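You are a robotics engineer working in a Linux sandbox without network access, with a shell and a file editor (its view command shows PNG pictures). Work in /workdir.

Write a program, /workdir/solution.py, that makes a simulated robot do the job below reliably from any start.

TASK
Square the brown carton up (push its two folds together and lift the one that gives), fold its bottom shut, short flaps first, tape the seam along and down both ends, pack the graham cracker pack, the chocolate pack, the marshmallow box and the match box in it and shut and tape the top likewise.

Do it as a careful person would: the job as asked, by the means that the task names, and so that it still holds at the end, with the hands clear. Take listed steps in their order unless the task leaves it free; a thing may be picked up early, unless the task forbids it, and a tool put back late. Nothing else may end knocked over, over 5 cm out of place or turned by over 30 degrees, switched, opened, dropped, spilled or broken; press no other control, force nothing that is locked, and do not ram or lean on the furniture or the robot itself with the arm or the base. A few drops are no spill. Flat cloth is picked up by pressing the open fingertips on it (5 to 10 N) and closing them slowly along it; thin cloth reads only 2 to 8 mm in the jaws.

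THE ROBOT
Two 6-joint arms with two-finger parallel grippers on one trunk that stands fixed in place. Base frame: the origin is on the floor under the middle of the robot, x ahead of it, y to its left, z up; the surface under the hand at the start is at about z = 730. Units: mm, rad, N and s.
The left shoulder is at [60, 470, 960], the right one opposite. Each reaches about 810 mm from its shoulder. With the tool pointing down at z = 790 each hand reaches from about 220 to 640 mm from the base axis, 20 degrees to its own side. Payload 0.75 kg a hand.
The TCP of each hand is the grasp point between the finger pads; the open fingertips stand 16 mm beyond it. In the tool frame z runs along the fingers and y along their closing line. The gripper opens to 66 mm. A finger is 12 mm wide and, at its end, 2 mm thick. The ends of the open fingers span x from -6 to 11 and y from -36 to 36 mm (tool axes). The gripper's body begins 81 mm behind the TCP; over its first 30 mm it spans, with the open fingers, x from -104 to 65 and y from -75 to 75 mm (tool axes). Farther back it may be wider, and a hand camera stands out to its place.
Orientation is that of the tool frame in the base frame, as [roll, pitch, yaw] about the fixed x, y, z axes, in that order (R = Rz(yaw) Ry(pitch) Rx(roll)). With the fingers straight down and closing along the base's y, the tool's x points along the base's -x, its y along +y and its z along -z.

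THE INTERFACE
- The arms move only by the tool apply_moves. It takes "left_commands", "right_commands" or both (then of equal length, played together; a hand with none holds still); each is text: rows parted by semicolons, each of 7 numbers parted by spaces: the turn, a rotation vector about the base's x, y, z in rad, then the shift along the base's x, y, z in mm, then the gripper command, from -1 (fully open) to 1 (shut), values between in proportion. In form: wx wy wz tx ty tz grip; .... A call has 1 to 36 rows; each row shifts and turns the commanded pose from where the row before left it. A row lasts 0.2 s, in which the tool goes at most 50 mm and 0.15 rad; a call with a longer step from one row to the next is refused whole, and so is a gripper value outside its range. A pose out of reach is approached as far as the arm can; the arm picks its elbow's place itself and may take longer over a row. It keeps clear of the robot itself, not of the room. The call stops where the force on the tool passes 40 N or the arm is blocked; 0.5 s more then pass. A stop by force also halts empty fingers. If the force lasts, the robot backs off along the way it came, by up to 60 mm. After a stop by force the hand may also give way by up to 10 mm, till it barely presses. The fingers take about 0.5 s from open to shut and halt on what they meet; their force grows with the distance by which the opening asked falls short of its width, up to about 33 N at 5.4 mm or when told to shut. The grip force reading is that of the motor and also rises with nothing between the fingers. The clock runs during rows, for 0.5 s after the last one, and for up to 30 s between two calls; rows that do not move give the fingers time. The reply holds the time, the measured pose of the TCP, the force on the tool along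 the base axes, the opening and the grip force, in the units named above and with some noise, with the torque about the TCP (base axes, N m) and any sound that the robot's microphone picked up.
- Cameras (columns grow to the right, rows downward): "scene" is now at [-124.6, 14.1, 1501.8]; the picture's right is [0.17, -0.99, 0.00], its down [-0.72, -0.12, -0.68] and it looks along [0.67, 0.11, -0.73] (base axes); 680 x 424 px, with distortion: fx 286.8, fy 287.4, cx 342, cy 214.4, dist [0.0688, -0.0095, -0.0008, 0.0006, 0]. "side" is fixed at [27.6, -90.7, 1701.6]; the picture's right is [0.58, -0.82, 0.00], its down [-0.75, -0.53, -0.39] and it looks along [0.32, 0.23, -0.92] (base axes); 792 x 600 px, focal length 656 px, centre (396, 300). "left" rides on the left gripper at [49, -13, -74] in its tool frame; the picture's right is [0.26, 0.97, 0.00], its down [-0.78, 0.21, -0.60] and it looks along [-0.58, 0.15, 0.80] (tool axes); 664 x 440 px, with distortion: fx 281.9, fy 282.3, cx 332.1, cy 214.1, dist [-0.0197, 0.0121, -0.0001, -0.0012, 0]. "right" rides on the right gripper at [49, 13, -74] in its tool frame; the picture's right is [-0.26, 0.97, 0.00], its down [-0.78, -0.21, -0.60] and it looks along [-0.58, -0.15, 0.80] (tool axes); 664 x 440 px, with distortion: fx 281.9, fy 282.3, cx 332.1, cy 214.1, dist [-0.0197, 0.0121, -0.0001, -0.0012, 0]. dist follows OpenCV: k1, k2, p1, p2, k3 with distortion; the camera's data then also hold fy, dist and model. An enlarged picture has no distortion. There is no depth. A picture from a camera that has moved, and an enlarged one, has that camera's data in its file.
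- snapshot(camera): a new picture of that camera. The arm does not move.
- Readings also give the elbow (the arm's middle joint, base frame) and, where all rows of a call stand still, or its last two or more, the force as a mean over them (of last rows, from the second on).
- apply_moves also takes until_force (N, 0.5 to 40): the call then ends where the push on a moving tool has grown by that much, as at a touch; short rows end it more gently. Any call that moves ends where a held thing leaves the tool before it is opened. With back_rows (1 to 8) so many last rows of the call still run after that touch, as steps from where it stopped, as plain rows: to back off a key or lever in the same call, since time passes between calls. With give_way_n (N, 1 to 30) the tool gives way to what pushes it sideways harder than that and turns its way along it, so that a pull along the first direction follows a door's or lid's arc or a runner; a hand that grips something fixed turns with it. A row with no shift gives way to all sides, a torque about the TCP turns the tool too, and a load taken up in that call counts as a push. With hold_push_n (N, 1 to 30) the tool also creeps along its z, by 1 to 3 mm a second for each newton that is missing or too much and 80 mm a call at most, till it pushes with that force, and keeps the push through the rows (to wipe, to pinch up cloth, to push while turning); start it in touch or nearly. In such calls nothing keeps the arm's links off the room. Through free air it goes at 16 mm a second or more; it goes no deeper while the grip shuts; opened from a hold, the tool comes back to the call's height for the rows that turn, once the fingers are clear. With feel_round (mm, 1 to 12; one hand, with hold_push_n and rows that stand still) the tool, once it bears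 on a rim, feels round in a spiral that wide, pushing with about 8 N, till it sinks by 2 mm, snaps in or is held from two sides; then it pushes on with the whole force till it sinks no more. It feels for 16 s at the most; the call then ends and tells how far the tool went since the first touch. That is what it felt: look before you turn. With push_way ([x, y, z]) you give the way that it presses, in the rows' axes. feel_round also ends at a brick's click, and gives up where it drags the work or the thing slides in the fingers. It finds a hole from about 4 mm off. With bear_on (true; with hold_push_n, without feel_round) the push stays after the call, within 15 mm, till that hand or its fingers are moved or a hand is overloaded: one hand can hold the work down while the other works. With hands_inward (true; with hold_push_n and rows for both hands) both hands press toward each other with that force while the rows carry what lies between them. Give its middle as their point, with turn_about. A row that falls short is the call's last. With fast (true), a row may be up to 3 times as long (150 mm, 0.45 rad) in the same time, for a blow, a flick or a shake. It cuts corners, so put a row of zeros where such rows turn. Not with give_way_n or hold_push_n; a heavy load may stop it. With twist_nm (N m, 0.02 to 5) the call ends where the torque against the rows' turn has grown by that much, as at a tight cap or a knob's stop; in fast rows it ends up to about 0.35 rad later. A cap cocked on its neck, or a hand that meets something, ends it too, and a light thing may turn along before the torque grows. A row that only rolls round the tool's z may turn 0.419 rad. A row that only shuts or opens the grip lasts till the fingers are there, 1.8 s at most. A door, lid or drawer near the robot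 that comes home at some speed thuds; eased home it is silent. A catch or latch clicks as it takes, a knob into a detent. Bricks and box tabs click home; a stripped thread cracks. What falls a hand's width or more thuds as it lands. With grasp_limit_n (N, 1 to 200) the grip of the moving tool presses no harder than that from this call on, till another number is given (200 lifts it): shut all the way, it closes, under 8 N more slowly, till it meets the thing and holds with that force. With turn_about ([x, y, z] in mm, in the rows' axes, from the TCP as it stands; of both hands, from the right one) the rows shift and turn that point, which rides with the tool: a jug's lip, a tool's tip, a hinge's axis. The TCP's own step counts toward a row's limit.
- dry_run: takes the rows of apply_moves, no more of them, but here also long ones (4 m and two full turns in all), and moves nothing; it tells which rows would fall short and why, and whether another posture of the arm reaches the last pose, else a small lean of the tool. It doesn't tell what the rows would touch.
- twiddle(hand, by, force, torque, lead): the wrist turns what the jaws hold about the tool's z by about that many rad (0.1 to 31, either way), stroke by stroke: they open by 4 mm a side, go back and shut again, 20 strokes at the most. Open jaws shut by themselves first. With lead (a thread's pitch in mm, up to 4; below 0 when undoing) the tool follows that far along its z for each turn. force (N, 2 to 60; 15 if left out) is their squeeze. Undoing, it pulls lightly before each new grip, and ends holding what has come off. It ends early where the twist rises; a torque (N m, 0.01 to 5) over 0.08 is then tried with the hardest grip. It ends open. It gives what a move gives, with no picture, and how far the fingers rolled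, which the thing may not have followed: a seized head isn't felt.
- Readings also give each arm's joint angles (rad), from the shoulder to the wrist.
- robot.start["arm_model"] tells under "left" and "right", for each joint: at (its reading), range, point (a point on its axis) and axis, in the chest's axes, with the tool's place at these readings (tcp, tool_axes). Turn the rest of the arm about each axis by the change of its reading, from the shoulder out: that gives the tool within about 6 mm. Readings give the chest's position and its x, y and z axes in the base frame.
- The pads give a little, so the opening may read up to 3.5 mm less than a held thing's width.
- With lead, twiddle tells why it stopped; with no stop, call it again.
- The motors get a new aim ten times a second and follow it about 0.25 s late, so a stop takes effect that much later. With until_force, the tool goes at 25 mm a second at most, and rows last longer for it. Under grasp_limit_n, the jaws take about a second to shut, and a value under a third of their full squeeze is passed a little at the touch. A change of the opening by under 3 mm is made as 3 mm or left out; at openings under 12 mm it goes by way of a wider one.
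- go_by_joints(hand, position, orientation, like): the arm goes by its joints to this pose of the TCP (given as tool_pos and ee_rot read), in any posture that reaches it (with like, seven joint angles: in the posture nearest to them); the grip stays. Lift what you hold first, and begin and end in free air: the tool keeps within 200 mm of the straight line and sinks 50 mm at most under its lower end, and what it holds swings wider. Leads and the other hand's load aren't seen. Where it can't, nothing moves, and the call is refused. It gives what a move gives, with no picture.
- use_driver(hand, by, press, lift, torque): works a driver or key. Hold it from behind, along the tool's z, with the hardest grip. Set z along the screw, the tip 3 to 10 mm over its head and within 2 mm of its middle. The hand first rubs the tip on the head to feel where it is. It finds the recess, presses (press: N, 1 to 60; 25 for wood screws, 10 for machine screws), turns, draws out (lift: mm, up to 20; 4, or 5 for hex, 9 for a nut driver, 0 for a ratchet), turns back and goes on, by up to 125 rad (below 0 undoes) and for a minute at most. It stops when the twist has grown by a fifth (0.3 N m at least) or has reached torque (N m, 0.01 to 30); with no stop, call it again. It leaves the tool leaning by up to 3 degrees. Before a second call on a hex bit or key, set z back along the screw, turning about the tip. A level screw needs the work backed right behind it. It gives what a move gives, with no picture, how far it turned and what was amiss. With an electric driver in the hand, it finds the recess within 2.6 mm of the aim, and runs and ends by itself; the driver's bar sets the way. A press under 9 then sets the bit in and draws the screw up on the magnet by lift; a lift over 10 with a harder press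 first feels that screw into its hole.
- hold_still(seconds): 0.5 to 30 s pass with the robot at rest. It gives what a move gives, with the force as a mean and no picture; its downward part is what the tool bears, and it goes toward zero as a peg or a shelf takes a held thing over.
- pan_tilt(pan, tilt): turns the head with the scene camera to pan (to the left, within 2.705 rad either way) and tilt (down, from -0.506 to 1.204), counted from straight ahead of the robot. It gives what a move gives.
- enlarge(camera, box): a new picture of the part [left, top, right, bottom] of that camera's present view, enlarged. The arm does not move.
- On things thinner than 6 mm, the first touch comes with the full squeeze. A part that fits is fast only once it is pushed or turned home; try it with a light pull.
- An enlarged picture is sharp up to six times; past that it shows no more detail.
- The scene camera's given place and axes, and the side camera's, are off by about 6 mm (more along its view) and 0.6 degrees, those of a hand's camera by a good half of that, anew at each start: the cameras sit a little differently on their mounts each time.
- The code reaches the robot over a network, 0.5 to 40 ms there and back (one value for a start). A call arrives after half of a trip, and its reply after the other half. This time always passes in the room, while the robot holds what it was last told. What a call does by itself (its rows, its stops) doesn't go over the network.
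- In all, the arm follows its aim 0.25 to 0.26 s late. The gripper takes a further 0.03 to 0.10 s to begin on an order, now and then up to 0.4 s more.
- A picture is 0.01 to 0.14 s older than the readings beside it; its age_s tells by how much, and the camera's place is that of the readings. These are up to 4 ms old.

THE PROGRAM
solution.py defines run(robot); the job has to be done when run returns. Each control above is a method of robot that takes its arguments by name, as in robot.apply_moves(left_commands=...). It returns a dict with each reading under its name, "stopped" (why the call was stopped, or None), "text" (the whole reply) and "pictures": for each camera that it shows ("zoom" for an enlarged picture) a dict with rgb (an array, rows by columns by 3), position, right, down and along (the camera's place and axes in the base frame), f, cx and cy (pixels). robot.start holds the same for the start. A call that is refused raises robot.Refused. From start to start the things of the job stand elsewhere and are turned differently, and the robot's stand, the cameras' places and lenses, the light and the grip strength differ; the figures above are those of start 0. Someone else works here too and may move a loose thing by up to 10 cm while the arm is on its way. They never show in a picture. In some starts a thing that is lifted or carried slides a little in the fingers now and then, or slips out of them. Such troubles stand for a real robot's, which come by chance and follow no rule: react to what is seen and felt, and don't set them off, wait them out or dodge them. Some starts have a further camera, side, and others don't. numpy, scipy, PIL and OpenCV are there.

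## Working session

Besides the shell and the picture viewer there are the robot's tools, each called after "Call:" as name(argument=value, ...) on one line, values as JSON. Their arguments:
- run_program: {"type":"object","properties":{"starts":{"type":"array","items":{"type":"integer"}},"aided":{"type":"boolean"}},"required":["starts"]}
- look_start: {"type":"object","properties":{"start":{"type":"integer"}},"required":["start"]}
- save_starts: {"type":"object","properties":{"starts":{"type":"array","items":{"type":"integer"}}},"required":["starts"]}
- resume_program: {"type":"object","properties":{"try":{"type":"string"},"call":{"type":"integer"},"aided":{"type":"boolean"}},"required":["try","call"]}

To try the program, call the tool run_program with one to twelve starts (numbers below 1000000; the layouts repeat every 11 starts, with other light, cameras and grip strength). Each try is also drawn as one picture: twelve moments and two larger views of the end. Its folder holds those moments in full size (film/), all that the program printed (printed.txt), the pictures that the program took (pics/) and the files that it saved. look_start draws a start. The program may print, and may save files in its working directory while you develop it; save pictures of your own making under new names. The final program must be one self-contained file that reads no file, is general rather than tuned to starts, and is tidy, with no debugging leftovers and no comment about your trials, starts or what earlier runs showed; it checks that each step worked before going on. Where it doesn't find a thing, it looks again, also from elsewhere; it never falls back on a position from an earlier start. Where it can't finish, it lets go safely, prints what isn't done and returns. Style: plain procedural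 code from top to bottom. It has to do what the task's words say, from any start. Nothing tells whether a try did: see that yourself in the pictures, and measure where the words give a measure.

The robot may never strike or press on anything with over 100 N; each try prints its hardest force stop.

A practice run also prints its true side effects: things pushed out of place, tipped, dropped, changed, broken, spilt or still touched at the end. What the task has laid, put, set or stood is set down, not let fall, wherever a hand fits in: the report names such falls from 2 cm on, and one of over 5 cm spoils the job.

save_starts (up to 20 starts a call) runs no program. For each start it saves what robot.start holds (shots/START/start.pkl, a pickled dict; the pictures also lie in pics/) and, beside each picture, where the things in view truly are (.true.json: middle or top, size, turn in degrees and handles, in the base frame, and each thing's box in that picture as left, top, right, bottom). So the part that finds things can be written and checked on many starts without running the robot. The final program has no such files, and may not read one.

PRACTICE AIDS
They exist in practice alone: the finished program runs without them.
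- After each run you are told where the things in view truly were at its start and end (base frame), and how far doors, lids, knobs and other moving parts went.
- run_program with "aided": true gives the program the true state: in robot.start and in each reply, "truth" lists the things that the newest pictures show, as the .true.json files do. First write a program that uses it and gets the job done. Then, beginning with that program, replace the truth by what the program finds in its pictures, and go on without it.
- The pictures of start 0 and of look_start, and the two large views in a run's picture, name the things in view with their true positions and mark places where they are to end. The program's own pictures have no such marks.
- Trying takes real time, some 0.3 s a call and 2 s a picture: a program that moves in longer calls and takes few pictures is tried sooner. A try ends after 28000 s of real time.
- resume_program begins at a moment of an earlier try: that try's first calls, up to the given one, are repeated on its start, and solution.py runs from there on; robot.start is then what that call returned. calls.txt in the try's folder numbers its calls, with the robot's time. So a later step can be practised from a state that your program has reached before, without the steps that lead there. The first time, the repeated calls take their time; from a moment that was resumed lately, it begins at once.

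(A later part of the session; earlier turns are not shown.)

View /workdir/pics/all_scene.png

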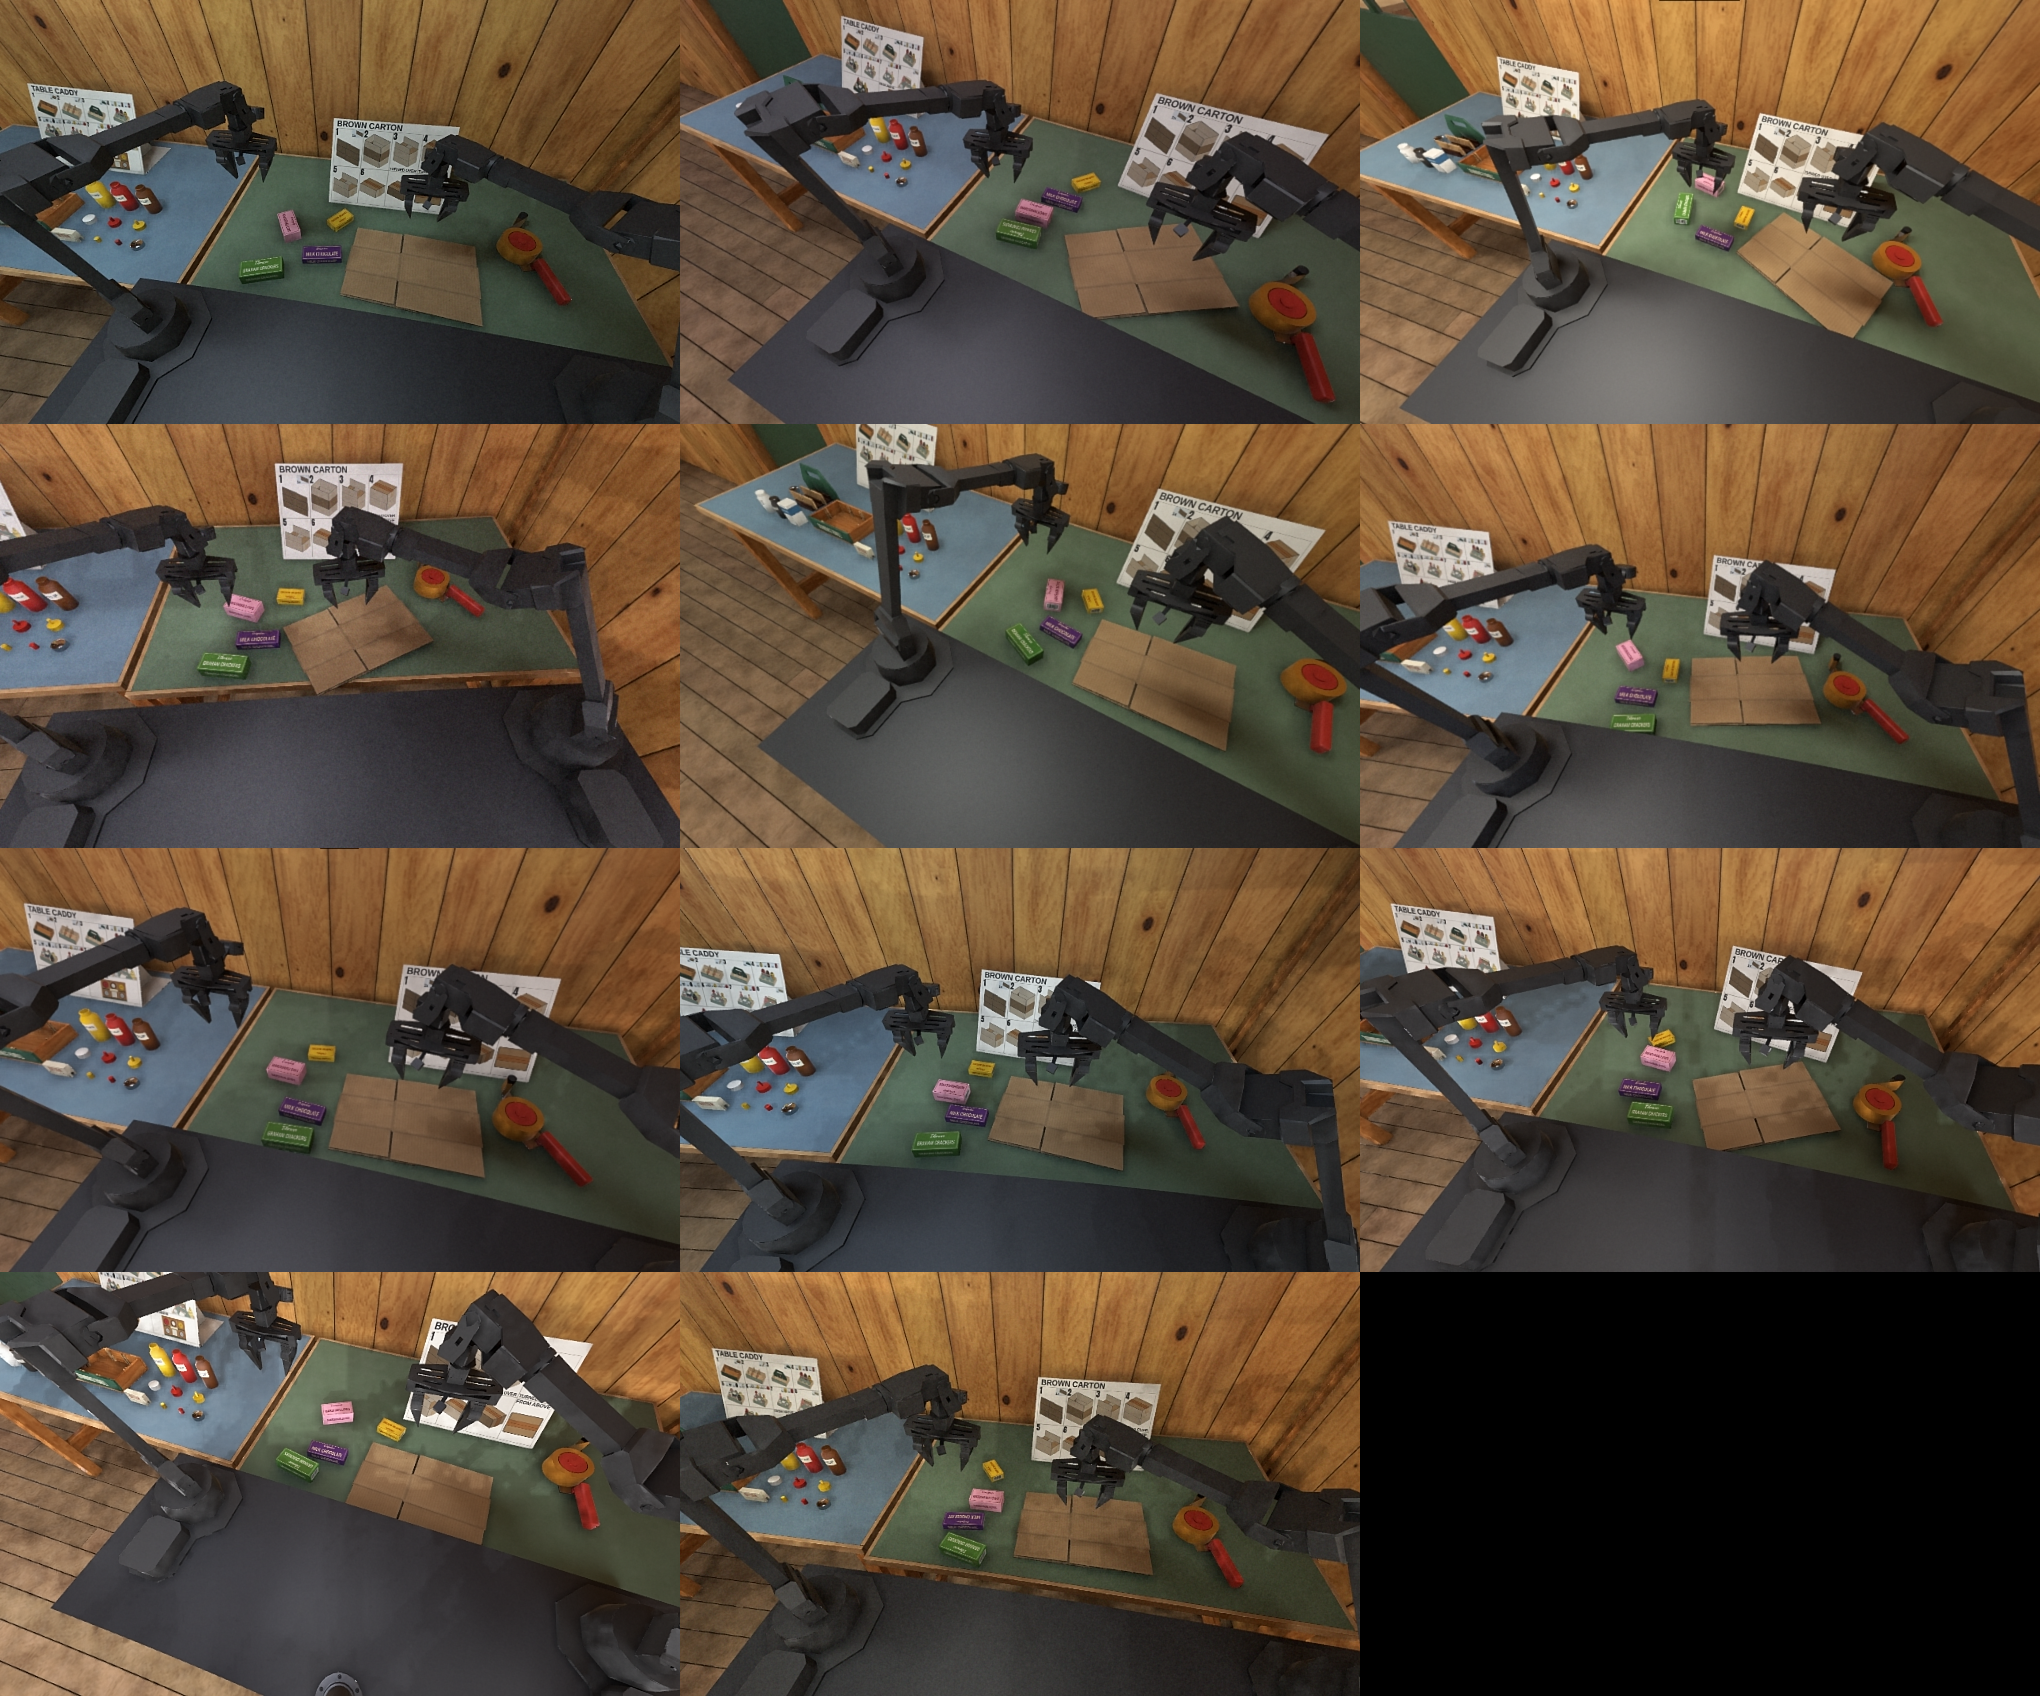

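```bash
cd /workdir; cat > solution.py <<'EOF'
import numpy as np, time, pickle
from PIL import Image
def run(robot):
    print([m for m in dir(robot) if not m.startswith('_')])
    print(robot.start.keys())
    r = robot.apply_moves(left_commands=";".join(["0 0 0 -10 20 10 -1"]*10), right_commands=";".join(["0 0 0 -10 -45 20 -1"]*10))
    print(r.keys()); print(r['text']); print(type(r['pictures']), list(r['pictures']))
    r = robot.snapshot(camera='scene'); print(r['text'])
    r = robot.enlarge(camera='scene', box=[320,110,470,220]); print(r['text']); print({k:v for k,v in r['pictures']['zoom'].items() if k!='rgb'}, r['pictures']['zoom']['rgb'].shape)
    r = robot.enlarge(camera='side', box=[450,0,792,290])
    r = robot.enlarge(camera='scene', box=[470,200,600,320])
    r = robot.enlarge(camera='scene', box=[330,220,490,335])
    r = robot.enlarge(camera='side', box=[380,250,700,560])
    r = robot.snapshot(camera='right')
    r = robot.snapshot(camera='side')
    print(r.get('truth'))
EOF
```

```text
(no output)
```

Call:
run_program(starts=[0], aided=true)

```text
start 0: the program crashed; ended at 0 s after 1 calls; force stops 0; side effects: none; picture: runs/002_start0/film.png
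truly, at the start (base frame, mm): brown carton middle [384.0, -29.0, 732.0], turned -94.0 degrees; graham cracker pack middle [295.0, 337.0, 750.0], turned -72.0 degrees; brown carton inside top [340.0, -26.0, 813.0], turned -94.0 degrees; chocolate pack middle [383.0, 172.0, 743.0], turned -79.0 degrees; marshmallow box middle [476.0, 308.0, 751.0], turned -150.0 degrees; match box middle [539.0, 140.0, 743.0], turned 140.0 degrees; brown carton back wall middle [373.0, -188.0, 741.0], turned to 178.0 degrees (shut 90.0, open 0.0); brown carton back top flap middle [464.0, -195.0, 741.0], turned to 0.0 degrees (shut 90.0, open 0.0); brown carton left wall middle [386.0, 6.0, 738.0], turned to 2.0 degrees (shut 90.0, open 0.0); brown carton front top flap middle [475.0, -35.0, 732.0], turned to 0.0 degrees (shut 90.0, open 0.0); brown carton left top flap middle [474.0, 0.0, 738.0], turned to 0.0 degrees (shut 90.0, open 0.0); brown carton back bottom flap middle [282.0, -182.0, 741.0], turned to 0.0 degrees (shut 90.0, open 0.0); brown carton front bottom flap middle [293.0, -23.0, 732.0], turned to 0.0 degrees (shut 90.0, open 0.0); brown carton left bottom flap middle [299.0, 12.0, 738.0], turned to 0.0 degrees (shut 90.0, open 0.0); leaflet middle [728.0, -8.0, 863.0], turned -90.0 degrees; red tape gun middle [476.0, -451.0, 759.0], turned 14.0 degrees
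truly, at the end (base frame, mm): brown carton middle [384.0, -29.0, 732.0], turned -94.0 degrees; graham cracker pack middle [295.0, 337.0, 750.0], turned -72.0 degrees; brown carton inside top [340.0, -26.0, 813.0], turned -94.0 degrees; chocolate pack middle [383.0, 172.0, 743.0], turned -79.0 degrees; marshmallow box middle [476.0, 308.0, 751.0], turned -150.0 degrees; match box middle [539.0, 140.0, 743.0], turned 140.0 degrees; brown carton back wall middle [373.0, -188.0, 741.0], turned to 178.0 degrees (shut 90.0, open 0.0); brown carton back top flap middle [464.0, -195.0, 741.0], turned to 0.0 degrees (shut 90.0, open 0.0); brown carton left wall middle [386.0, 6.0, 738.0], turned to 2.0 degrees (shut 90.0, open 0.0); brown carton front top flap middle [475.0, -35.0, 732.0], turned to 0.0 degrees (shut 90.0, open 0.0); brown carton left top flap middle [474.0, 0.0, 738.0], turned to 0.0 degrees (shut 90.0, open 0.0); brown carton back bottom flap middle [282.0, -182.0, 741.0], turned to 0.0 degrees (shut 90.0, open 0.0); brown carton front bottom flap middle [293.0, -23.0, 732.0], turned to 0.0 degrees (shut 90.0, open 0.0); brown carton left bottom flap middle [299.0, 12.0, 738.0], turned to 0.0 degrees (shut 90.0, open 0.0); leaflet middle [728.0, -8.0, 863.0], turned -90.0 degrees; red tape gun middle [476.0, -451.0, 759.0], turned 14.0 degrees
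truly, parts that move: brown carton back wall turns from 90 (shut) to 0 (open) degrees: 178 at the start, 178 to 178 on the way, 178 at the end; brown carton back top flap turns from 90 (shut) to 0 (open) degrees: 0 at the start, 0 to 0 on the way, 0 at the end; brown carton left wall turns from 90 (shut) to 0 (open) degrees: 2 at the start, 2 to 2 on the way, 2 at the end; brown carton front top flap turns from 90 (shut) to 0 (open) degrees: 0 at the start, 0 to 0 on the way, 0 at the end; brown carton left top flap turns from 90 (shut) to 0 (open) degrees: 0 at the start, 0 to 0 on the way, 0 at the end; brown carton back bottom flap turns from 90 (shut) to 0 (open) degrees: 0 at the start, 0 to 0 on the way, 0 at the end; brown carton front bottom flap turns from 90 (shut) to 0 (open) degrees: 0 at the start, 0 to 0 on the way, 0 at the end; brown carton left bottom flap turns from 90 (shut) to 0 (open) degrees: 0 at the start, 0 to 0 on the way, 0 at the end
['Refused', 'start']
dict_keys(['stopped', 'text', 't', 'left_tool_pos', 'left_ee_rot', 'left_contact_force', 'left_ft_torque', 'left_finger_gap', 'left_grasp_force', 'left_joint angles', 'left_elbow', 'right_tool_pos', 'right_ee_rot', 'right_contact_force', 'right_ft_torque', 'right_finger_gap', 'right_grasp_force', 'right_joint angles', 'right_elbow', 'chest position', 'chest axes', 'head pan, tilt', 'truth', 'pictures', 'arm_model'])
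Traceback (most recent call last):
  File "solution.py", line 6, in run
    r = robot.apply_moves(left_commands=";".join(["0 0 0 -10 20 10 -1"]*10), right_commands=";".join(["0 0 0 -10 -45 20 -1"]*10))
Refused: row 1 steps farther than a row can; nothing moved
```

```bash
cd /workdir; sed -i 's/-10 -45 20/-10 -40 20/' solution.py; ls -R runs | head
```

```text
runs:
002_start0

runs/002_start0:
film
film.png
pics
printed.txt
solution.py
```

Call:
run_program(starts=[0], aided=true)

```text
start 0: the program ran to its end; ended at 3 s after 9 calls; force stops 0; side effects: none; picture: runs/003_start0/film.png
truly, at the start (base frame, mm): brown carton middle [384.0, -29.0, 732.0], turned -94.0 degrees; graham cracker pack middle [295.0, 337.0, 750.0], turned -72.0 degrees; brown carton inside top [340.0, -26.0, 813.0], turned -94.0 degrees; chocolate pack middle [383.0, 172.0, 743.0], turned -79.0 degrees; marshmallow box middle [476.0, 308.0, 751.0], turned -150.0 degrees; match box middle [539.0, 140.0, 743.0], turned 140.0 degrees; brown carton back wall middle [373.0, -188.0, 741.0], turned to 178.0 degrees (shut 90.0, open 0.0); brown carton back top flap middle [464.0, -195.0, 741.0], turned to 0.0 degrees (shut 90.0, open 0.0); brown carton left wall middle [386.0, 6.0, 738.0], turned to 2.0 degrees (shut 90.0, open 0.0); brown carton front top flap middle [475.0, -35.0, 732.0], turned to 0.0 degrees (shut 90.0, open 0.0); brown carton left top flap middle [474.0, 0.0, 738.0], turned to 0.0 degrees (shut 90.0, open 0.0); brown carton back bottom flap middle [282.0, -182.0, 741.0], turned to 0.0 degrees (shut 90.0, open 0.0); brown carton front bottom flap middle [293.0, -23.0, 732.0], turned to 0.0 degrees (shut 90.0, open 0.0); brown carton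 left bottom flap middle [299.0, 12.0, 738.0], turned to 0.0 degrees (shut 90.0, open 0.0); leaflet middle [728.0, -8.0, 863.0], turned -90.0 degrees; red tape gun middle [476.0, -451.0, 759.0], turned 14.0 degrees
truly, at the end (base frame, mm): brown carton middle [384.0, -29.0, 732.0], turned -94.0 degrees; graham cracker pack middle [295.0, 337.0, 750.0], turned -72.0 degrees; brown carton inside top [340.0, -26.0, 813.0], turned -94.0 degrees; chocolate pack middle [383.0, 172.0, 743.0], turned -79.0 degrees; marshmallow box middle [476.0, 308.0, 751.0], turned -150.0 degrees; match box middle [539.0, 140.0, 743.0], turned 140.0 degrees
truly, parts that move: brown carton back wall turns from 90 (shut) to 0 (open) degrees: 178 at the start, 178 to 178 on the way, 178 at the end; brown carton back top flap turns from 90 (shut) to 0 (open) degrees: 0 at the start, 0 to 0 on the way, 0 at the end; brown carton left wall turns from 90 (shut) to 0 (open) degrees: 2 at the start, 2 to 2 on the way, 2 at the end; brown carton front top flap turns from 90 (shut) to 0 (open) degrees: 0 at the start, 0 to 0 on the way, 0 at the end; brown carton left top flap turns from 90 (shut) to 0 (open) degrees: 0 at the start, 0 to 0 on the way, 0 at the end; brown carton back bottom flap turns from 90 (shut) to 0 (open) degrees: 0 at the start, 0 to 0 on the way, 0 at the end; brown carton front bottom flap turns from 90 (shut) to 0 (open) degrees: 0 at the start, 0 to 0 on the way, 0 at the end; brown carton left bottom flap turns from 90 (shut) to 0 (open) degrees: 0 at the start, 0 to 0 on the way, 0 at the end
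d', 'text', 't', 'left_tool_pos', 'left_ee_rot', 'left_contact_force', 'left_ft_torque', 'left_finger_gap', 'left_grasp_force', 'left_joint angles', 'left_elbow', 'right_tool_pos', 'right_ee_rot', 'right_contact_force', 'right_ft_torque', 'right_finger_gap', 'right_grasp_force', 'right_joint angles', 'right_elbow', "left joints allow a turn about the tool's z of", "right joints allow a turn about the tool's z of", 'chest position', 'chest axes', 'head pan, tilt', 'truth', 'pictures'])
t: 2.6
left_tool_pos: [289.8, 536.4, 1142.7]
left_ee_rot: [-3.134, -0.023, 3.14]
left_contact_force: [0.3, 0.3, -2.7]
left_ft_torque: [0.07, -0.09, 0.03]
left_finger_gap: 66.0
left_grasp_force: 0.0
left_joint angles: [-0.281, -0.346, 0.0, 1.646, 0.0, 1.864, -0.284]
left_elbow: [16.0, 457.0, 1262.0]
right_tool_pos: [308.7, -508.8, 1164.5]
right_ee_rot: [3.128, -0.025, -3.14]
right_contact_force: [0.9, -0.7, -2.4]
right_ft_torque: [0.02, -0.14, -0.05]
right_finger_gap: 66.0
right_grasp_force: 0.1
right_joint angles: [-0.162, -0.281, 0.0, 1.515, 0.01, 1.936, -0.162]
right_elbow: [33.9, -466.1, 1265.0]
left joints allow a turn about the tool's z of: [2.618, -3.316]
right joints allow a turn about the tool's z of: [3.142, -2.793]
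chest position: [-0.1, -0.2, 960.1]
chest axes: [[1.0, 0.0, 0.0], [0.0, 1.0, 0.0], [0.0, 0.0, 1.0]]
head pan, tilt: [0.169, 0.82]
<class 'dict'> []
taken
3.89 times; it has an f, cx and cy of its own
{'position': array([-124.6,   14.1, 1501.8]), 'right': array([ 0.1685, -0.9857,  0.    ]), 'down': array([-0.7215, -0.1233, -0.6814]), 'along': array([ 0.6716,  0.1148, -0.7319]), 'f': 1116.9, 'cx': 136.8, 'cy': 401.6, 'age_s': 0.043} (423, 680, 3)
[{'name': 'brown carton', 'centre': [384.0, -29.0, 732.0], 'size': [230.0, 101.0, 4.0], 'yaw': -94.0, 'tilt': 0, 'foot_top_z': [730.0, 733.0]}, {'name': 'graham cracker pack', 'centre': [295.0, 337.0, 750.0], 'size': [125.0, 55.0, 40.0], 'yaw': -72.0, 'tilt': 0, 'foot_top_z': [730.0, 770.0]}, {'name': 'brown carton inside', 'top': [340.0, -26.0, 813.0], 'size': [218.0, 148.0], 'yaw': -94.0}, {'name': 'chocolate pack', 'centre': [383.0, 172.0, 743.0], 'size': [125.0, 50.0, 26.0], 'yaw': -79.0, 'tilt': 0, 'foot_top_z': [730.0, 756.0]}, {'name': 'marshmallow box', 'centre': [476.0, 308.0, 751.0], 'size': [105.0, 56.0, 42.0], 'yaw': -150.0, 'tilt': 0, 'foot_top_z': [730.0, 772.0]}, {'name': 'match box', 'centre': [539.0, 140.0, 743.0], 'size': [85.0, 48.0, 26.0], 'yaw': 140.0, 'tilt': 0, 'foot_top_z': [730.0, 756.0]}]
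```

```bash
cd /workdir; ls -R runs/003_start0; cat runs/003_start0/calls.txt
```

```text
runs/003_start0:
calls.txt
film
film.png
pics
printed.txt
solution.py

runs/003_start0/film:
00_0s.png
01_0s.png
02_0s.png
03_3s.png
04_3s.png
05_3s.png
06_3s.png
07_3s.png
08_3s.png
09_3s.png
10_3s.png
11_3s.png

runs/003_start0/pics:
000_left.json
000_left.png
000_right.json
000_right.png
000_scene.json
000_scene.png
000_side.json
000_side.png
002_scene.json
002_scene.png
003_zoom.json
003_zoom.png
004_zoom.json
004_zoom.png
005_zoom.json
005_zoom.png
006_zoom.json
006_zoom.png
007_zoom.json
007_zoom.png
008_right.json
008_right.png
009_side.json
009_side.png
1 2.6 s apply_moves
2 2.6 s snapshot
3 2.6 s enlarge
4 2.7 s enlarge
5 2.7 s enlarge
6 2.7 s enlarge
7 2.8 s enlarge
8 2.8 s snapshot
9 2.8 s snapshot
```

View /workdir/runs/003_start0/pics/003_zoom.png

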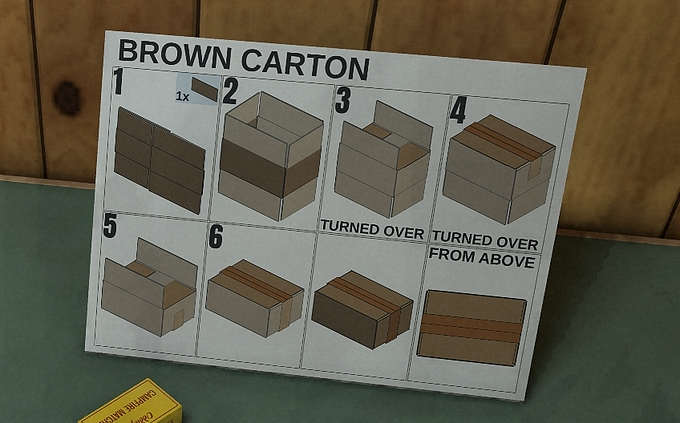

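View /workdir/runs/003_start0/pics/004_zoom.png

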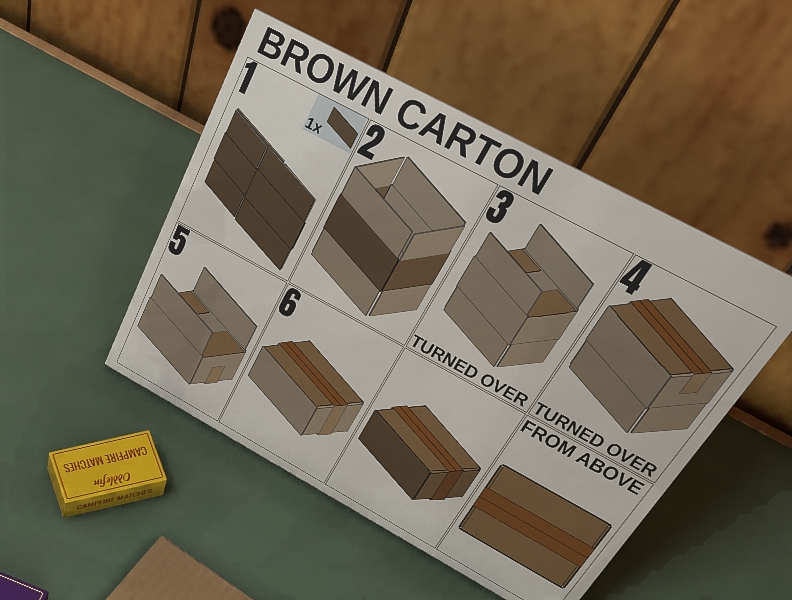

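View /workdir/runs/003_start0/pics/005_zoom.png

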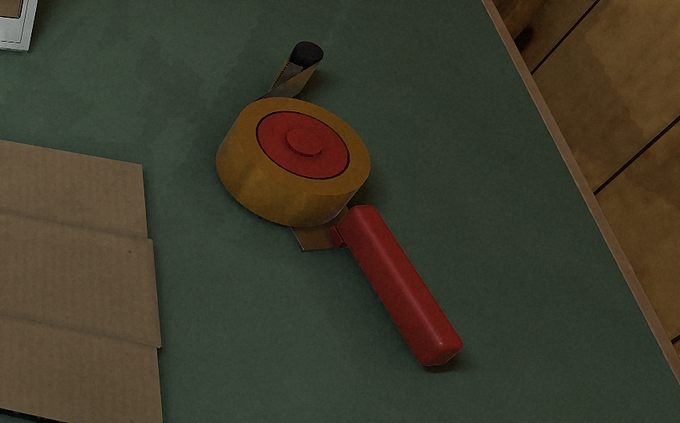

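View /workdir/runs/003_start0/pics/007_zoom.png

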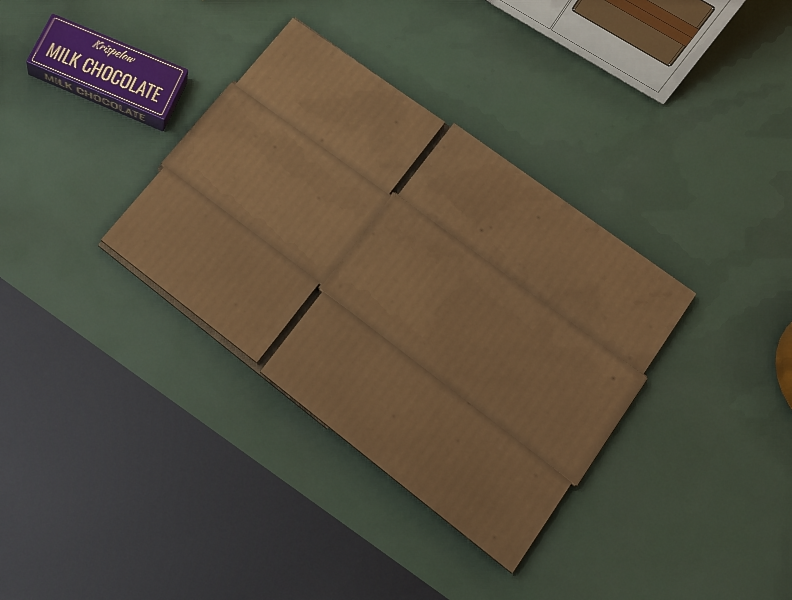

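View /workdir/runs/003_start0/film.png

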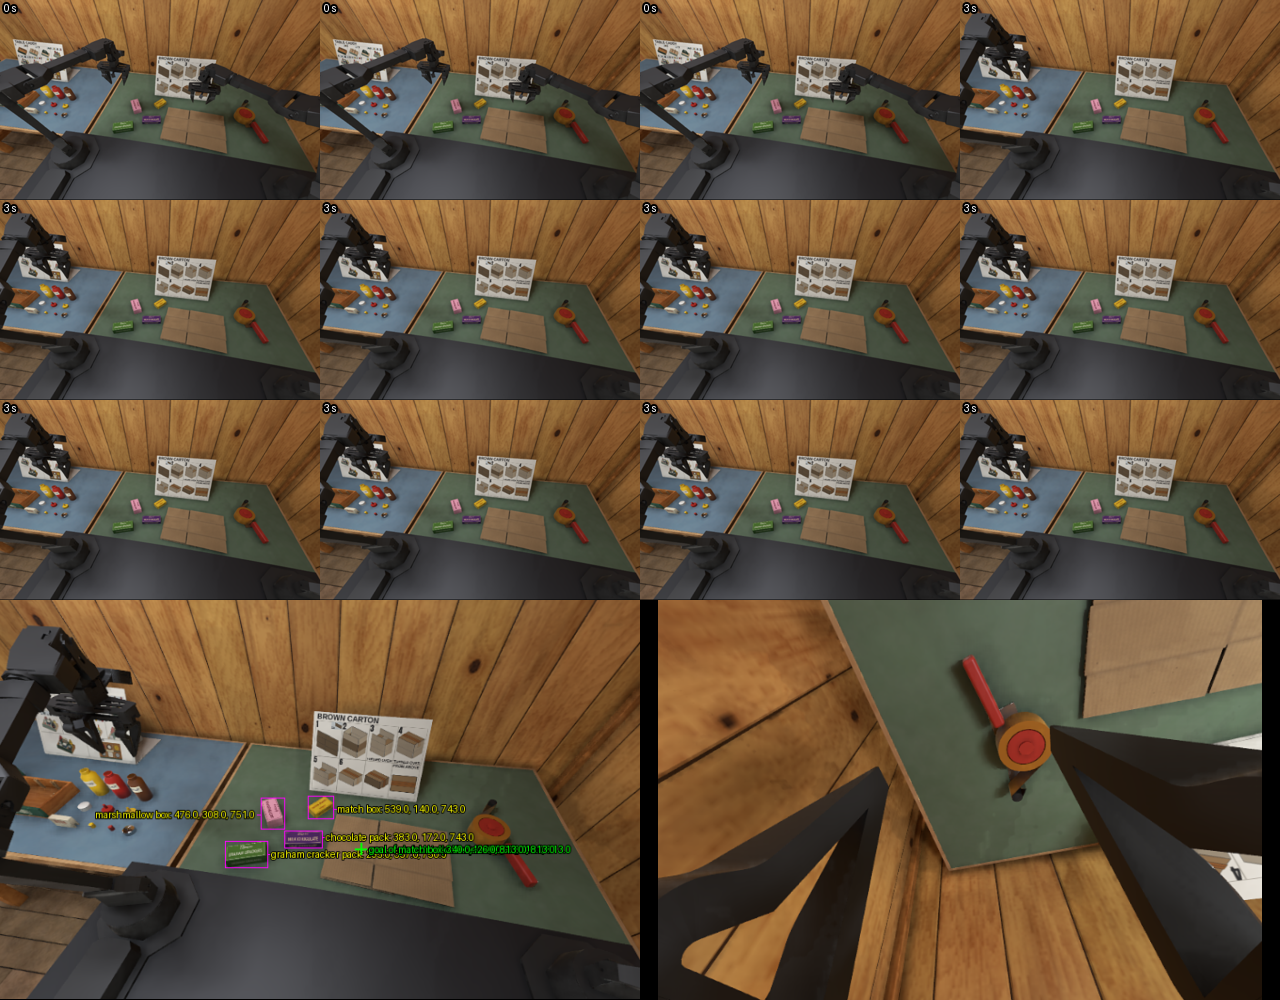

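```bash
mkdir -p /workdir/dev; cd /workdir; cat > dev/lib0.py <<'EOF'
import numpy as np, time, pickle, json
from PIL import Image
from scipy.spatial.transform import Rotation as Rot
np.set_printoptions(precision=1, suppress=True, linewidth=160)
S = {}
DOWN = np.diag([-1., 1., -1.])
def rv(v): return Rot.from_rotvec(v).as_matrix()
def Rz(d): return rv([0,0,np.radians(d)])
def Ry(d): return rv([0,np.radians(d),0])
def Rx(d): return rv([np.radians(d),0,0])
def V(*a): return np.array(a, float)
def unit(v): v=np.asarray(v,float); return v/np.linalg.norm(v)
def frame(z, y):
    z=unit(z); y=np.asarray(y,float); y=unit(y-z*(y@z)); return np.column_stack([np.cross(y,z),y,z])
def pos(h): return np.array(S['r'][h+'_tool_pos'])
def rot(h): return Rot.from_euler('xyz', S['r'][h+'_ee_rot']).as_matrix()
def force(h): return np.array(S['r'][h+'_contact_force'])
def init(robot):
    S['robot']=robot; S['r']=robot.start; S['n']=0
    for h in ('left','right'):
        S[h]=dict(p=pos(h),R=rot(h),g=-1. if S['r'][h+'_finger_gap']>60 else 1.)
def rows_to(st, way, step=40, turn=0.12):
    out=[]; p,R,g=st['p'],st['R'],st['g']
    for w in way:
        p2=p if w[0] is None else np.asarray(w[0],float); R2=R if len(w)<2 or w[1] is None else w[1]; g=g if len(w)<3 or w[2] is None else w[2]
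        d=p2-p; a=Rot.from_matrix(R2@R.T).as_rotvec()
        n=max(1,int(np.ceil(max(np.linalg.norm(d)/step,np.linalg.norm(a)/turn))))
        if len(w)>3: n=max(n,w[3])
        for i in range(n): out.append(np.r_[a/n,d/n,g])
        p,R=p2,R2
    return out,p,R,g
def txt(rows): return ";".join(" ".join(f"{x:.5f}" for x in r) for r in rows)
def go(left=None,right=None,step=40,turn=0.12,quiet=False,**kw):
    plans={}
    for h,w in (('left',left),('right',right)):
        if w is not None: plans[h]=rows_to(S[h],w if isinstance(w,list) else [w],step,turn)
    n=max(len(v[0]) for v in plans.values())
    for h,v in plans.items():
        while len(v[0])<n: v[0].append(np.r_[np.zeros(6),v[3]])
    for i in range(0,n,36):
        r=S['robot'].apply_moves(**{h+'_commands':txt(v[0][i:i+36]) for h,v in plans.items()},**kw); S['r']=r; S['n']+=1
        if r['stopped']: break
    for h,v in plans.items():
        S[h].update(p=v[1],R=v[2],g=v[3])
        if r['stopped']: S[h].update(p=pos(h),R=rot(h))
    if not quiet:
        for h in plans: rep(h)
    return r
def rep(h,tag=''):
    r=S['r']; a=np.degrees(Rot.from_matrix(rot(h)@S[h]['R'].T).as_rotvec())
    print(f"#{S['n']} t{r['t']} {tag}{h[0]} pos{pos(h)} err{pos(h)-S[h]['p']} rerr{a} F{force(h)} gap{r[h+'_finger_gap']} gf{r[h+'_grasp_force']} q{np.round(r[h+'_joint angles'],2).tolist()}", r['stopped'] or '')
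    for l in r['text'].split('\n'):
        if not l.startswith(('t:','left','right','chest','head')): print('   TEXT',l)
def snap(c):
    r=S['robot'].snapshot(camera=c); S['n']+=1; S['last']=r; return r['pictures'][c]
def zoom(c,box):
    r=S['robot'].enlarge(camera=c,box=[int(b) for b in box]); S['n']+=1; S['last']=r; return r['pictures']['zoom']
def truth(names=None):
    for t in S['last'].get('truth',[]):
        if names is None or any(n in t['name'] for n in names):
            print('  T',t['name'],{k:v for k,v in t.items() if k in('centre','top','yaw','tilt','now','foot_top_z','size')})
EOF
cat > dev/e1.py <<'EOF'
def run(robot):
    init(robot)
    go(left=(V(300,450,1050),DOWN), right=(V(420,-440,900),DOWN))
    for i in range(3): go(right=(None,))
    snap('right')
    go(right=(V(530,-440,850),Ry(25)@DOWN)); snap('right')
    go(right=(V(440,-440,830),Ry(25)@DOWN)); snap('right')
    go(right=(V(540,-420,830),Ry(60)@DOWN)); snap('right')
    go(right=(V(500,-420,880),DOWN))
    go(right=(V(520,-330,830),Rz(-90)@DOWN)); snap('right')
    go(right=(V(420,-350,830),Rz(-90)@DOWN)); snap('right')
    go(right=(V(500,-420,880),DOWN))
    go(right=(V(540,-530,830),Rz(90)@DOWN)); snap('right')
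    truth()
EOF
cat dev/lib0.py dev/e1.py > solution.py
```

```text
(no output)
```

Call:
run_program(starts=[0], aided=true)

```text
start 0: the program ran to its end; ended at 22 s after 19 calls; force stops 0; side effects: none; picture: runs/004_start0/film.png
truly, at the start (base frame, mm): brown carton middle [384.0, -29.0, 732.0], turned -94.0 degrees; graham cracker pack middle [295.0, 337.0, 750.0], turned -72.0 degrees; brown carton inside top [340.0, -26.0, 813.0], turned -94.0 degrees; chocolate pack middle [383.0, 172.0, 743.0], turned -79.0 degrees; marshmallow box middle [476.0, 308.0, 751.0], turned -150.0 degrees; match box middle [539.0, 140.0, 743.0], turned 140.0 degrees; brown carton back wall middle [373.0, -188.0, 741.0], turned to 178.0 degrees (shut 90.0, open 0.0); brown carton back top flap middle [464.0, -195.0, 741.0], turned to 0.0 degrees (shut 90.0, open 0.0); brown carton left wall middle [386.0, 6.0, 738.0], turned to 2.0 degrees (shut 90.0, open 0.0); brown carton front top flap middle [475.0, -35.0, 732.0], turned to 0.0 degrees (shut 90.0, open 0.0); brown carton left top flap middle [474.0, 0.0, 738.0], turned to 0.0 degrees (shut 90.0, open 0.0); brown carton back bottom flap middle [282.0, -182.0, 741.0], turned to 0.0 degrees (shut 90.0, open 0.0); brown carton front bottom flap middle [293.0, -23.0, 732.0], turned to 0.0 degrees (shut 90.0, open 0.0); brown carton left bottom flap middle [299.0, 12.0, 738.0], turned to 0.0 degrees (shut 90.0, open 0.0); leaflet middle [728.0, -8.0, 863.0], turned -90.0 degrees; red tape gun middle [476.0, -451.0, 759.0], turned 14.0 degrees
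truly, at the end (base frame, mm): brown carton middle [384.0, -29.0, 732.0], turned -94.0 degrees; graham cracker pack middle [295.0, 337.0, 750.0], turned -72.0 degrees; brown carton inside top [340.0, -26.0, 813.0], turned -94.0 degrees; chocolate pack middle [383.0, 172.0, 743.0], turned -79.0 degrees; marshmallow box middle [476.0, 308.0, 751.0], turned -150.0 degrees; match box middle [539.0, 140.0, 743.0], turned 140.0 degrees; red tape gun middle [476.0, -451.0, 759.0], turned 14.0 degrees; brown carton right top flap middle [458.0, -229.0, 735.0], turned to -0.0 degrees (shut 90.0, open 0.0); brown carton right wall middle [371.0, -224.0, 735.0], turned to 2.0 degrees (shut 90.0, open 0.0); brown carton back top flap middle [464.0, -195.0, 741.0], turned to 0.0 degrees (shut 90.0, open 0.0); brown carton back wall middle [373.0, -188.0, 741.0], turned to 178.0 degrees (shut 90.0, open 0.0); brown carton back bottom flap middle [282.0, -182.0, 741.0], turned to 0.0 degrees (shut 90.0, open 0.0)
truly, parts that move: brown carton back wall turns from 90 (shut) to 0 (open) degrees: 178 at the start, 178 to 178 on the way, 178 at the end; brown carton back top flap turns from 90 (shut) to 0 (open) degrees: 0 at the start, 0 to 0 on the way, 0 at the end; brown carton left wall turns from 90 (shut) to 0 (open) degrees: 2 at the start, 2 to 2 on the way, 2 at the end; brown carton front top flap turns from 90 (shut) to 0 (open) degrees: 0 at the start, 0 to 0 on the way, 0 at the end; brown carton left top flap turns from 90 (shut) to 0 (open) degrees: 0 at the start, 0 to 0 on the way, 0 at the end; brown carton back bottom flap turns from 90 (shut) to 0 (open) degrees: 0 at the start, 0 to 0 on the way, 0 at the end; brown carton front bottom flap turns from 90 (shut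) to 0 (open) degrees: 0 at the start, 0 to 0 on the way, 0 at the end; brown carton left bottom flap turns from 90 (shut) to 0 (open) degrees: 0 at the start, 0 to 0 on the way, 0 at the end
] F[-7.7 -0.3 -0.2] gap66.0 gf0.1 q[0.05, 0.83, 0.0, 1.01, 0.04, 1.73, 0.05] 
#8 t7.0 r pos[ 436.5 -440.4  826.1] err[-3.5 -0.4 -3.9] rerr[ 0.8  1.5 -0.5] F[ 5.4  0.2 -2.3] gap66.0 gf0.0 q[0.06, 0.6, 0.0, 1.57, 0.04, 1.43, 0.05] 
#10 t8.6 r pos[ 502.6 -427.1  834.8] err[-37.4  -7.1   4.8] rerr[  0.7 -12.8  -0.9] F[-10.3  -0.6   1.3] gap66.0 gf0.0 q[0.07, 1.13, 0.0, 0.64, 0.08, 2.18, 0.09] 
#12 t10.9 r pos[ 462.6 -427.2  876.8] err[-37.4  -7.2  -3.2] rerr[  0.8 -10.8  -0.1] F[ 4.8 -0.3 -1.3] gap66.0 gf0.1 q[0.11, 0.2, 0.0, 1.96, -0.01, 0.78, 0.12] 
#13 t14.2 r pos[ 481.8 -339.6  836.3] err[-38.2  -9.6   6.3] rerr[-13.6  -0.3   0.4] F[-4.7 -1.8 -0.9] gap66.0 gf0.0 q[0.4, 0.52, 0.0, 1.6, -0.25, 1.11, 2.08] 
#15 t15.4 r pos[ 383.2 -357.8  829.9] err[-36.8  -7.8  -0.1] rerr[-14.2   1.    0.1] F[ 5.   2.6 -1.9] gap66.0 gf0.0 q[0.46, 0.3, 0.0, 2.02, -0.26, 0.96, 2.19] 
#17 t18.8 r pos[ 459.7 -426.6  877.3] err[-40.3  -6.6  -2.7] rerr[  0.8 -11.4  -0.1] F[-0.8 -1.1 -2.5] gap66.0 gf0.1 q[0.11, 0.19, 0.0, 1.98, -0.01, 0.77, 0.12] 
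#18 t22.1 r pos[ 502.9 -534.6  835.8] err[-37.1  -4.6   5.8] rerr[13.5  1.6 -0.4] F[-5.   1.4  0.9] gap66.0 gf0.1 q[-0.24, 0.54, 0.0, 1.58, 0.25, 1.12, -1.93] 
  T brown carton {'centre': [384.0, -29.0, 732.0], 'size': [230.0, 101.0, 4.0], 'yaw': -94.0, 'tilt': 0, 'foot_top_z': [730.0, 733.0]}
  T graham cracker pack {'centre': [295.0, 337.0, 750.0], 'size': [125.0, 55.0, 40.0], 'yaw': -72.0, 'tilt': 0, 'foot_top_z': [730.0, 770.0]}
  T brown carton inside {'top': [340.0, -26.0, 813.0], 'size': [218.0, 148.0], 'yaw': -94.0}
  T chocolate pack {'centre': [383.0, 172.0, 743.0], 'size': [125.0, 50.0, 26.0], 'yaw': -79.0, 'tilt': 0, 'foot_top_z': [730.0, 756.0]}
  T marshmallow box {'centre': [476.0, 308.0, 751.0], 'size': [105.0, 56.0, 42.0], 'yaw': -150.0, 'tilt': 0, 'foot_top_z': [730.0, 772.0]}
  T match box {'centre': [539.0, 140.0, 743.0], 'size': [85.0, 48.0, 26.0], 'yaw': 140.0, 'tilt': 0, 'foot_top_z': [730.0, 756.0]}
  T red tape gun {'centre': [476.0, -451.0, 759.0], 'size': [307.0, 125.0, 58.0], 'yaw': 14.0, 'tilt': 0, 'foot_top_z': [730.0, 788.0]}
  T brown carton right top flap {'centre': [458.0, -229.0, 735.0], 'now': -0.0}
  T brown carton right wall {'centre': [371.0, -224.0, 735.0], 'now': 2.0}
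  T brown carton back top flap {'centre': [464.0, -195.0, 741.0], 'now': 0.0}
  T brown carton back wall {'centre': [373.0, -188.0, 741.0], 'now': 178.0}
  T brown carton back bottom flap {'centre': [282.0, -182.0, 741.0], 'now': 0.0}
```

```bash
cd /workdir; head -12 runs/004_start0/printed.txt; cat > dev/mont.py <<'EOF'
import sys,glob,os
from PIL import Image, ImageDraw
# usage: mont.py out cols scale files...
out,cols,scale=sys.argv[1],int(sys.argv[2]),float(sys.argv[3]); fs=sys.argv[4:]
ims=[Image.open(f).convert('RGB') for f in fs]
ims=[i.resize((int(i.width*scale),int(i.height*scale)),Image.LANCZOS) if scale!=1 else i for i in ims]
w=max(i.width for i in ims);h=max(i.height for i in ims)
W=Image.new('RGB',(w*cols,h*((len(ims)+cols-1)//cols)))
for k,(i,f) in enumerate(zip(ims,fs)):
    ImageDraw.Draw(i).text((3,3),os.path.basename(f),fill=(255,255,0)); W.paste(i,(w*(k%cols),h*(k//cols)))
W.save(out)
EOF
python3 dev/mont.py pics/m.png 2 1 $(ls runs/004_start0/pics/0*right.png | tail -n +2 | head -8)
```

```text
#1 t2.4 l pos[ 302.3  449.5 1050.4] err[ 2.3 -0.5  0.4] rerr[-0. -0.  0.] F[ 3.8 -0.4  1.4] gap66.0 gf0.0 q[0.09, -0.38, 0.0, 1.99, 0.0, 1.54, 0.08] 
#1 t2.4 r pos[ 418.6 -437.6  899.7] err[-1.4  2.4 -0.3] rerr[0.7 1.1 0.2] F[ 5.4 -0.2 -0.6] gap66.0 gf0.1 q[0.08, 0.15, 0.0, 1.94, 0.02, 1.07, 0.07] 
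#2 t3.1 r pos[ 418.6 -438.7  899.4] err[-1.4  1.3 -0.6] rerr[ 0.8  1.1 -0. ] F[ 5.  -0.2 -1.2] gap66.0 gf0.1 q[0.08, 0.15, 0.0, 1.94, 0.02, 1.07, 0.07] 
#3 t3.8 r pos[ 418.5 -438.7  899.4] err[-1.5  1.3 -0.6] rerr[ 0.8  1.1 -0. ] F[ 4.8  1.2 -0.9] gap66.0 gf0.0 q[0.08, 0.15, 0.0, 1.94, 0.02, 1.07, 0.07] 
#4 t4.5 r pos[ 418.4 -438.8  899.4] err[-1.6  1.2 -0.6] rerr[ 0.8  1.1 -0. ] F[ 6.   0.5 -0.5] gap66.0 gf0.1 q[0.08, 0.15, 0.0, 1.94, 0.02, 1.07, 0.07] 
#6 t5.9 r pos[ 527.3 -438.3  855.6] err[-2.7  1.7  5.6] rerr[ 0.8 -0.5 -0.2] F[-7.7 -0.3 -0.2] gap66.0 gf0.1 q[0.05, 0.83, 0.0, 1.01, 0.04, 1.73, 0.05] 
#8 t7.0 r pos[ 436.5 -440.4  826.1] err[-3.5 -0.4 -3.9] rerr[ 0.8  1.5 -0.5] F[ 5.4  0.2 -2.3] gap66.0 gf0.0 q[0.06, 0.6, 0.0, 1.57, 0.04, 1.43, 0.05] 
#10 t8.6 r pos[ 502.6 -427.1  834.8] err[-37.4  -7.1   4.8] rerr[  0.7 -12.8  -0.9] F[-10.3  -0.6   1.3] gap66.0 gf0.0 q[0.07, 1.13, 0.0, 0.64, 0.08, 2.18, 0.09] 
#12 t10.9 r pos[ 462.6 -427.2  876.8] err[-37.4  -7.2  -3.2] rerr[  0.8 -10.8  -0.1] F[ 4.8 -0.3 -1.3] gap66.0 gf0.1 q[0.11, 0.2, 0.0, 1.96, -0.01, 0.78, 0.12] 
#13 t14.2 r pos[ 481.8 -339.6  836.3] err[-38.2  -9.6   6.3] rerr[-13.6  -0.3   0.4] F[-4.7 -1.8 -0.9] gap66.0 gf0.0 q[0.4, 0.52, 0.0, 1.6, -0.25, 1.11, 2.08] 
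#15 t15.4 r pos[ 383.2 -357.8  829.9] err[-36.8  -7.8  -0.1] rerr[-14.2   1.    0.1] F[ 5.   2.6 -1.9] gap66.0 gf0.0 q[0.46, 0.3, 0.0, 2.02, -0.26, 0.96, 2.19] 
#17 t18.8 r pos[ 459.7 -426.6  877.3] err[-40.3  -6.6  -2.7] rerr[  0.8 -11.4  -0.1] F[-0.8 -1.1 -2.5] gap66.0 gf0.1 q[0.11, 0.19, 0.0, 1.98, -0.01, 0.77, 0.12] 
```

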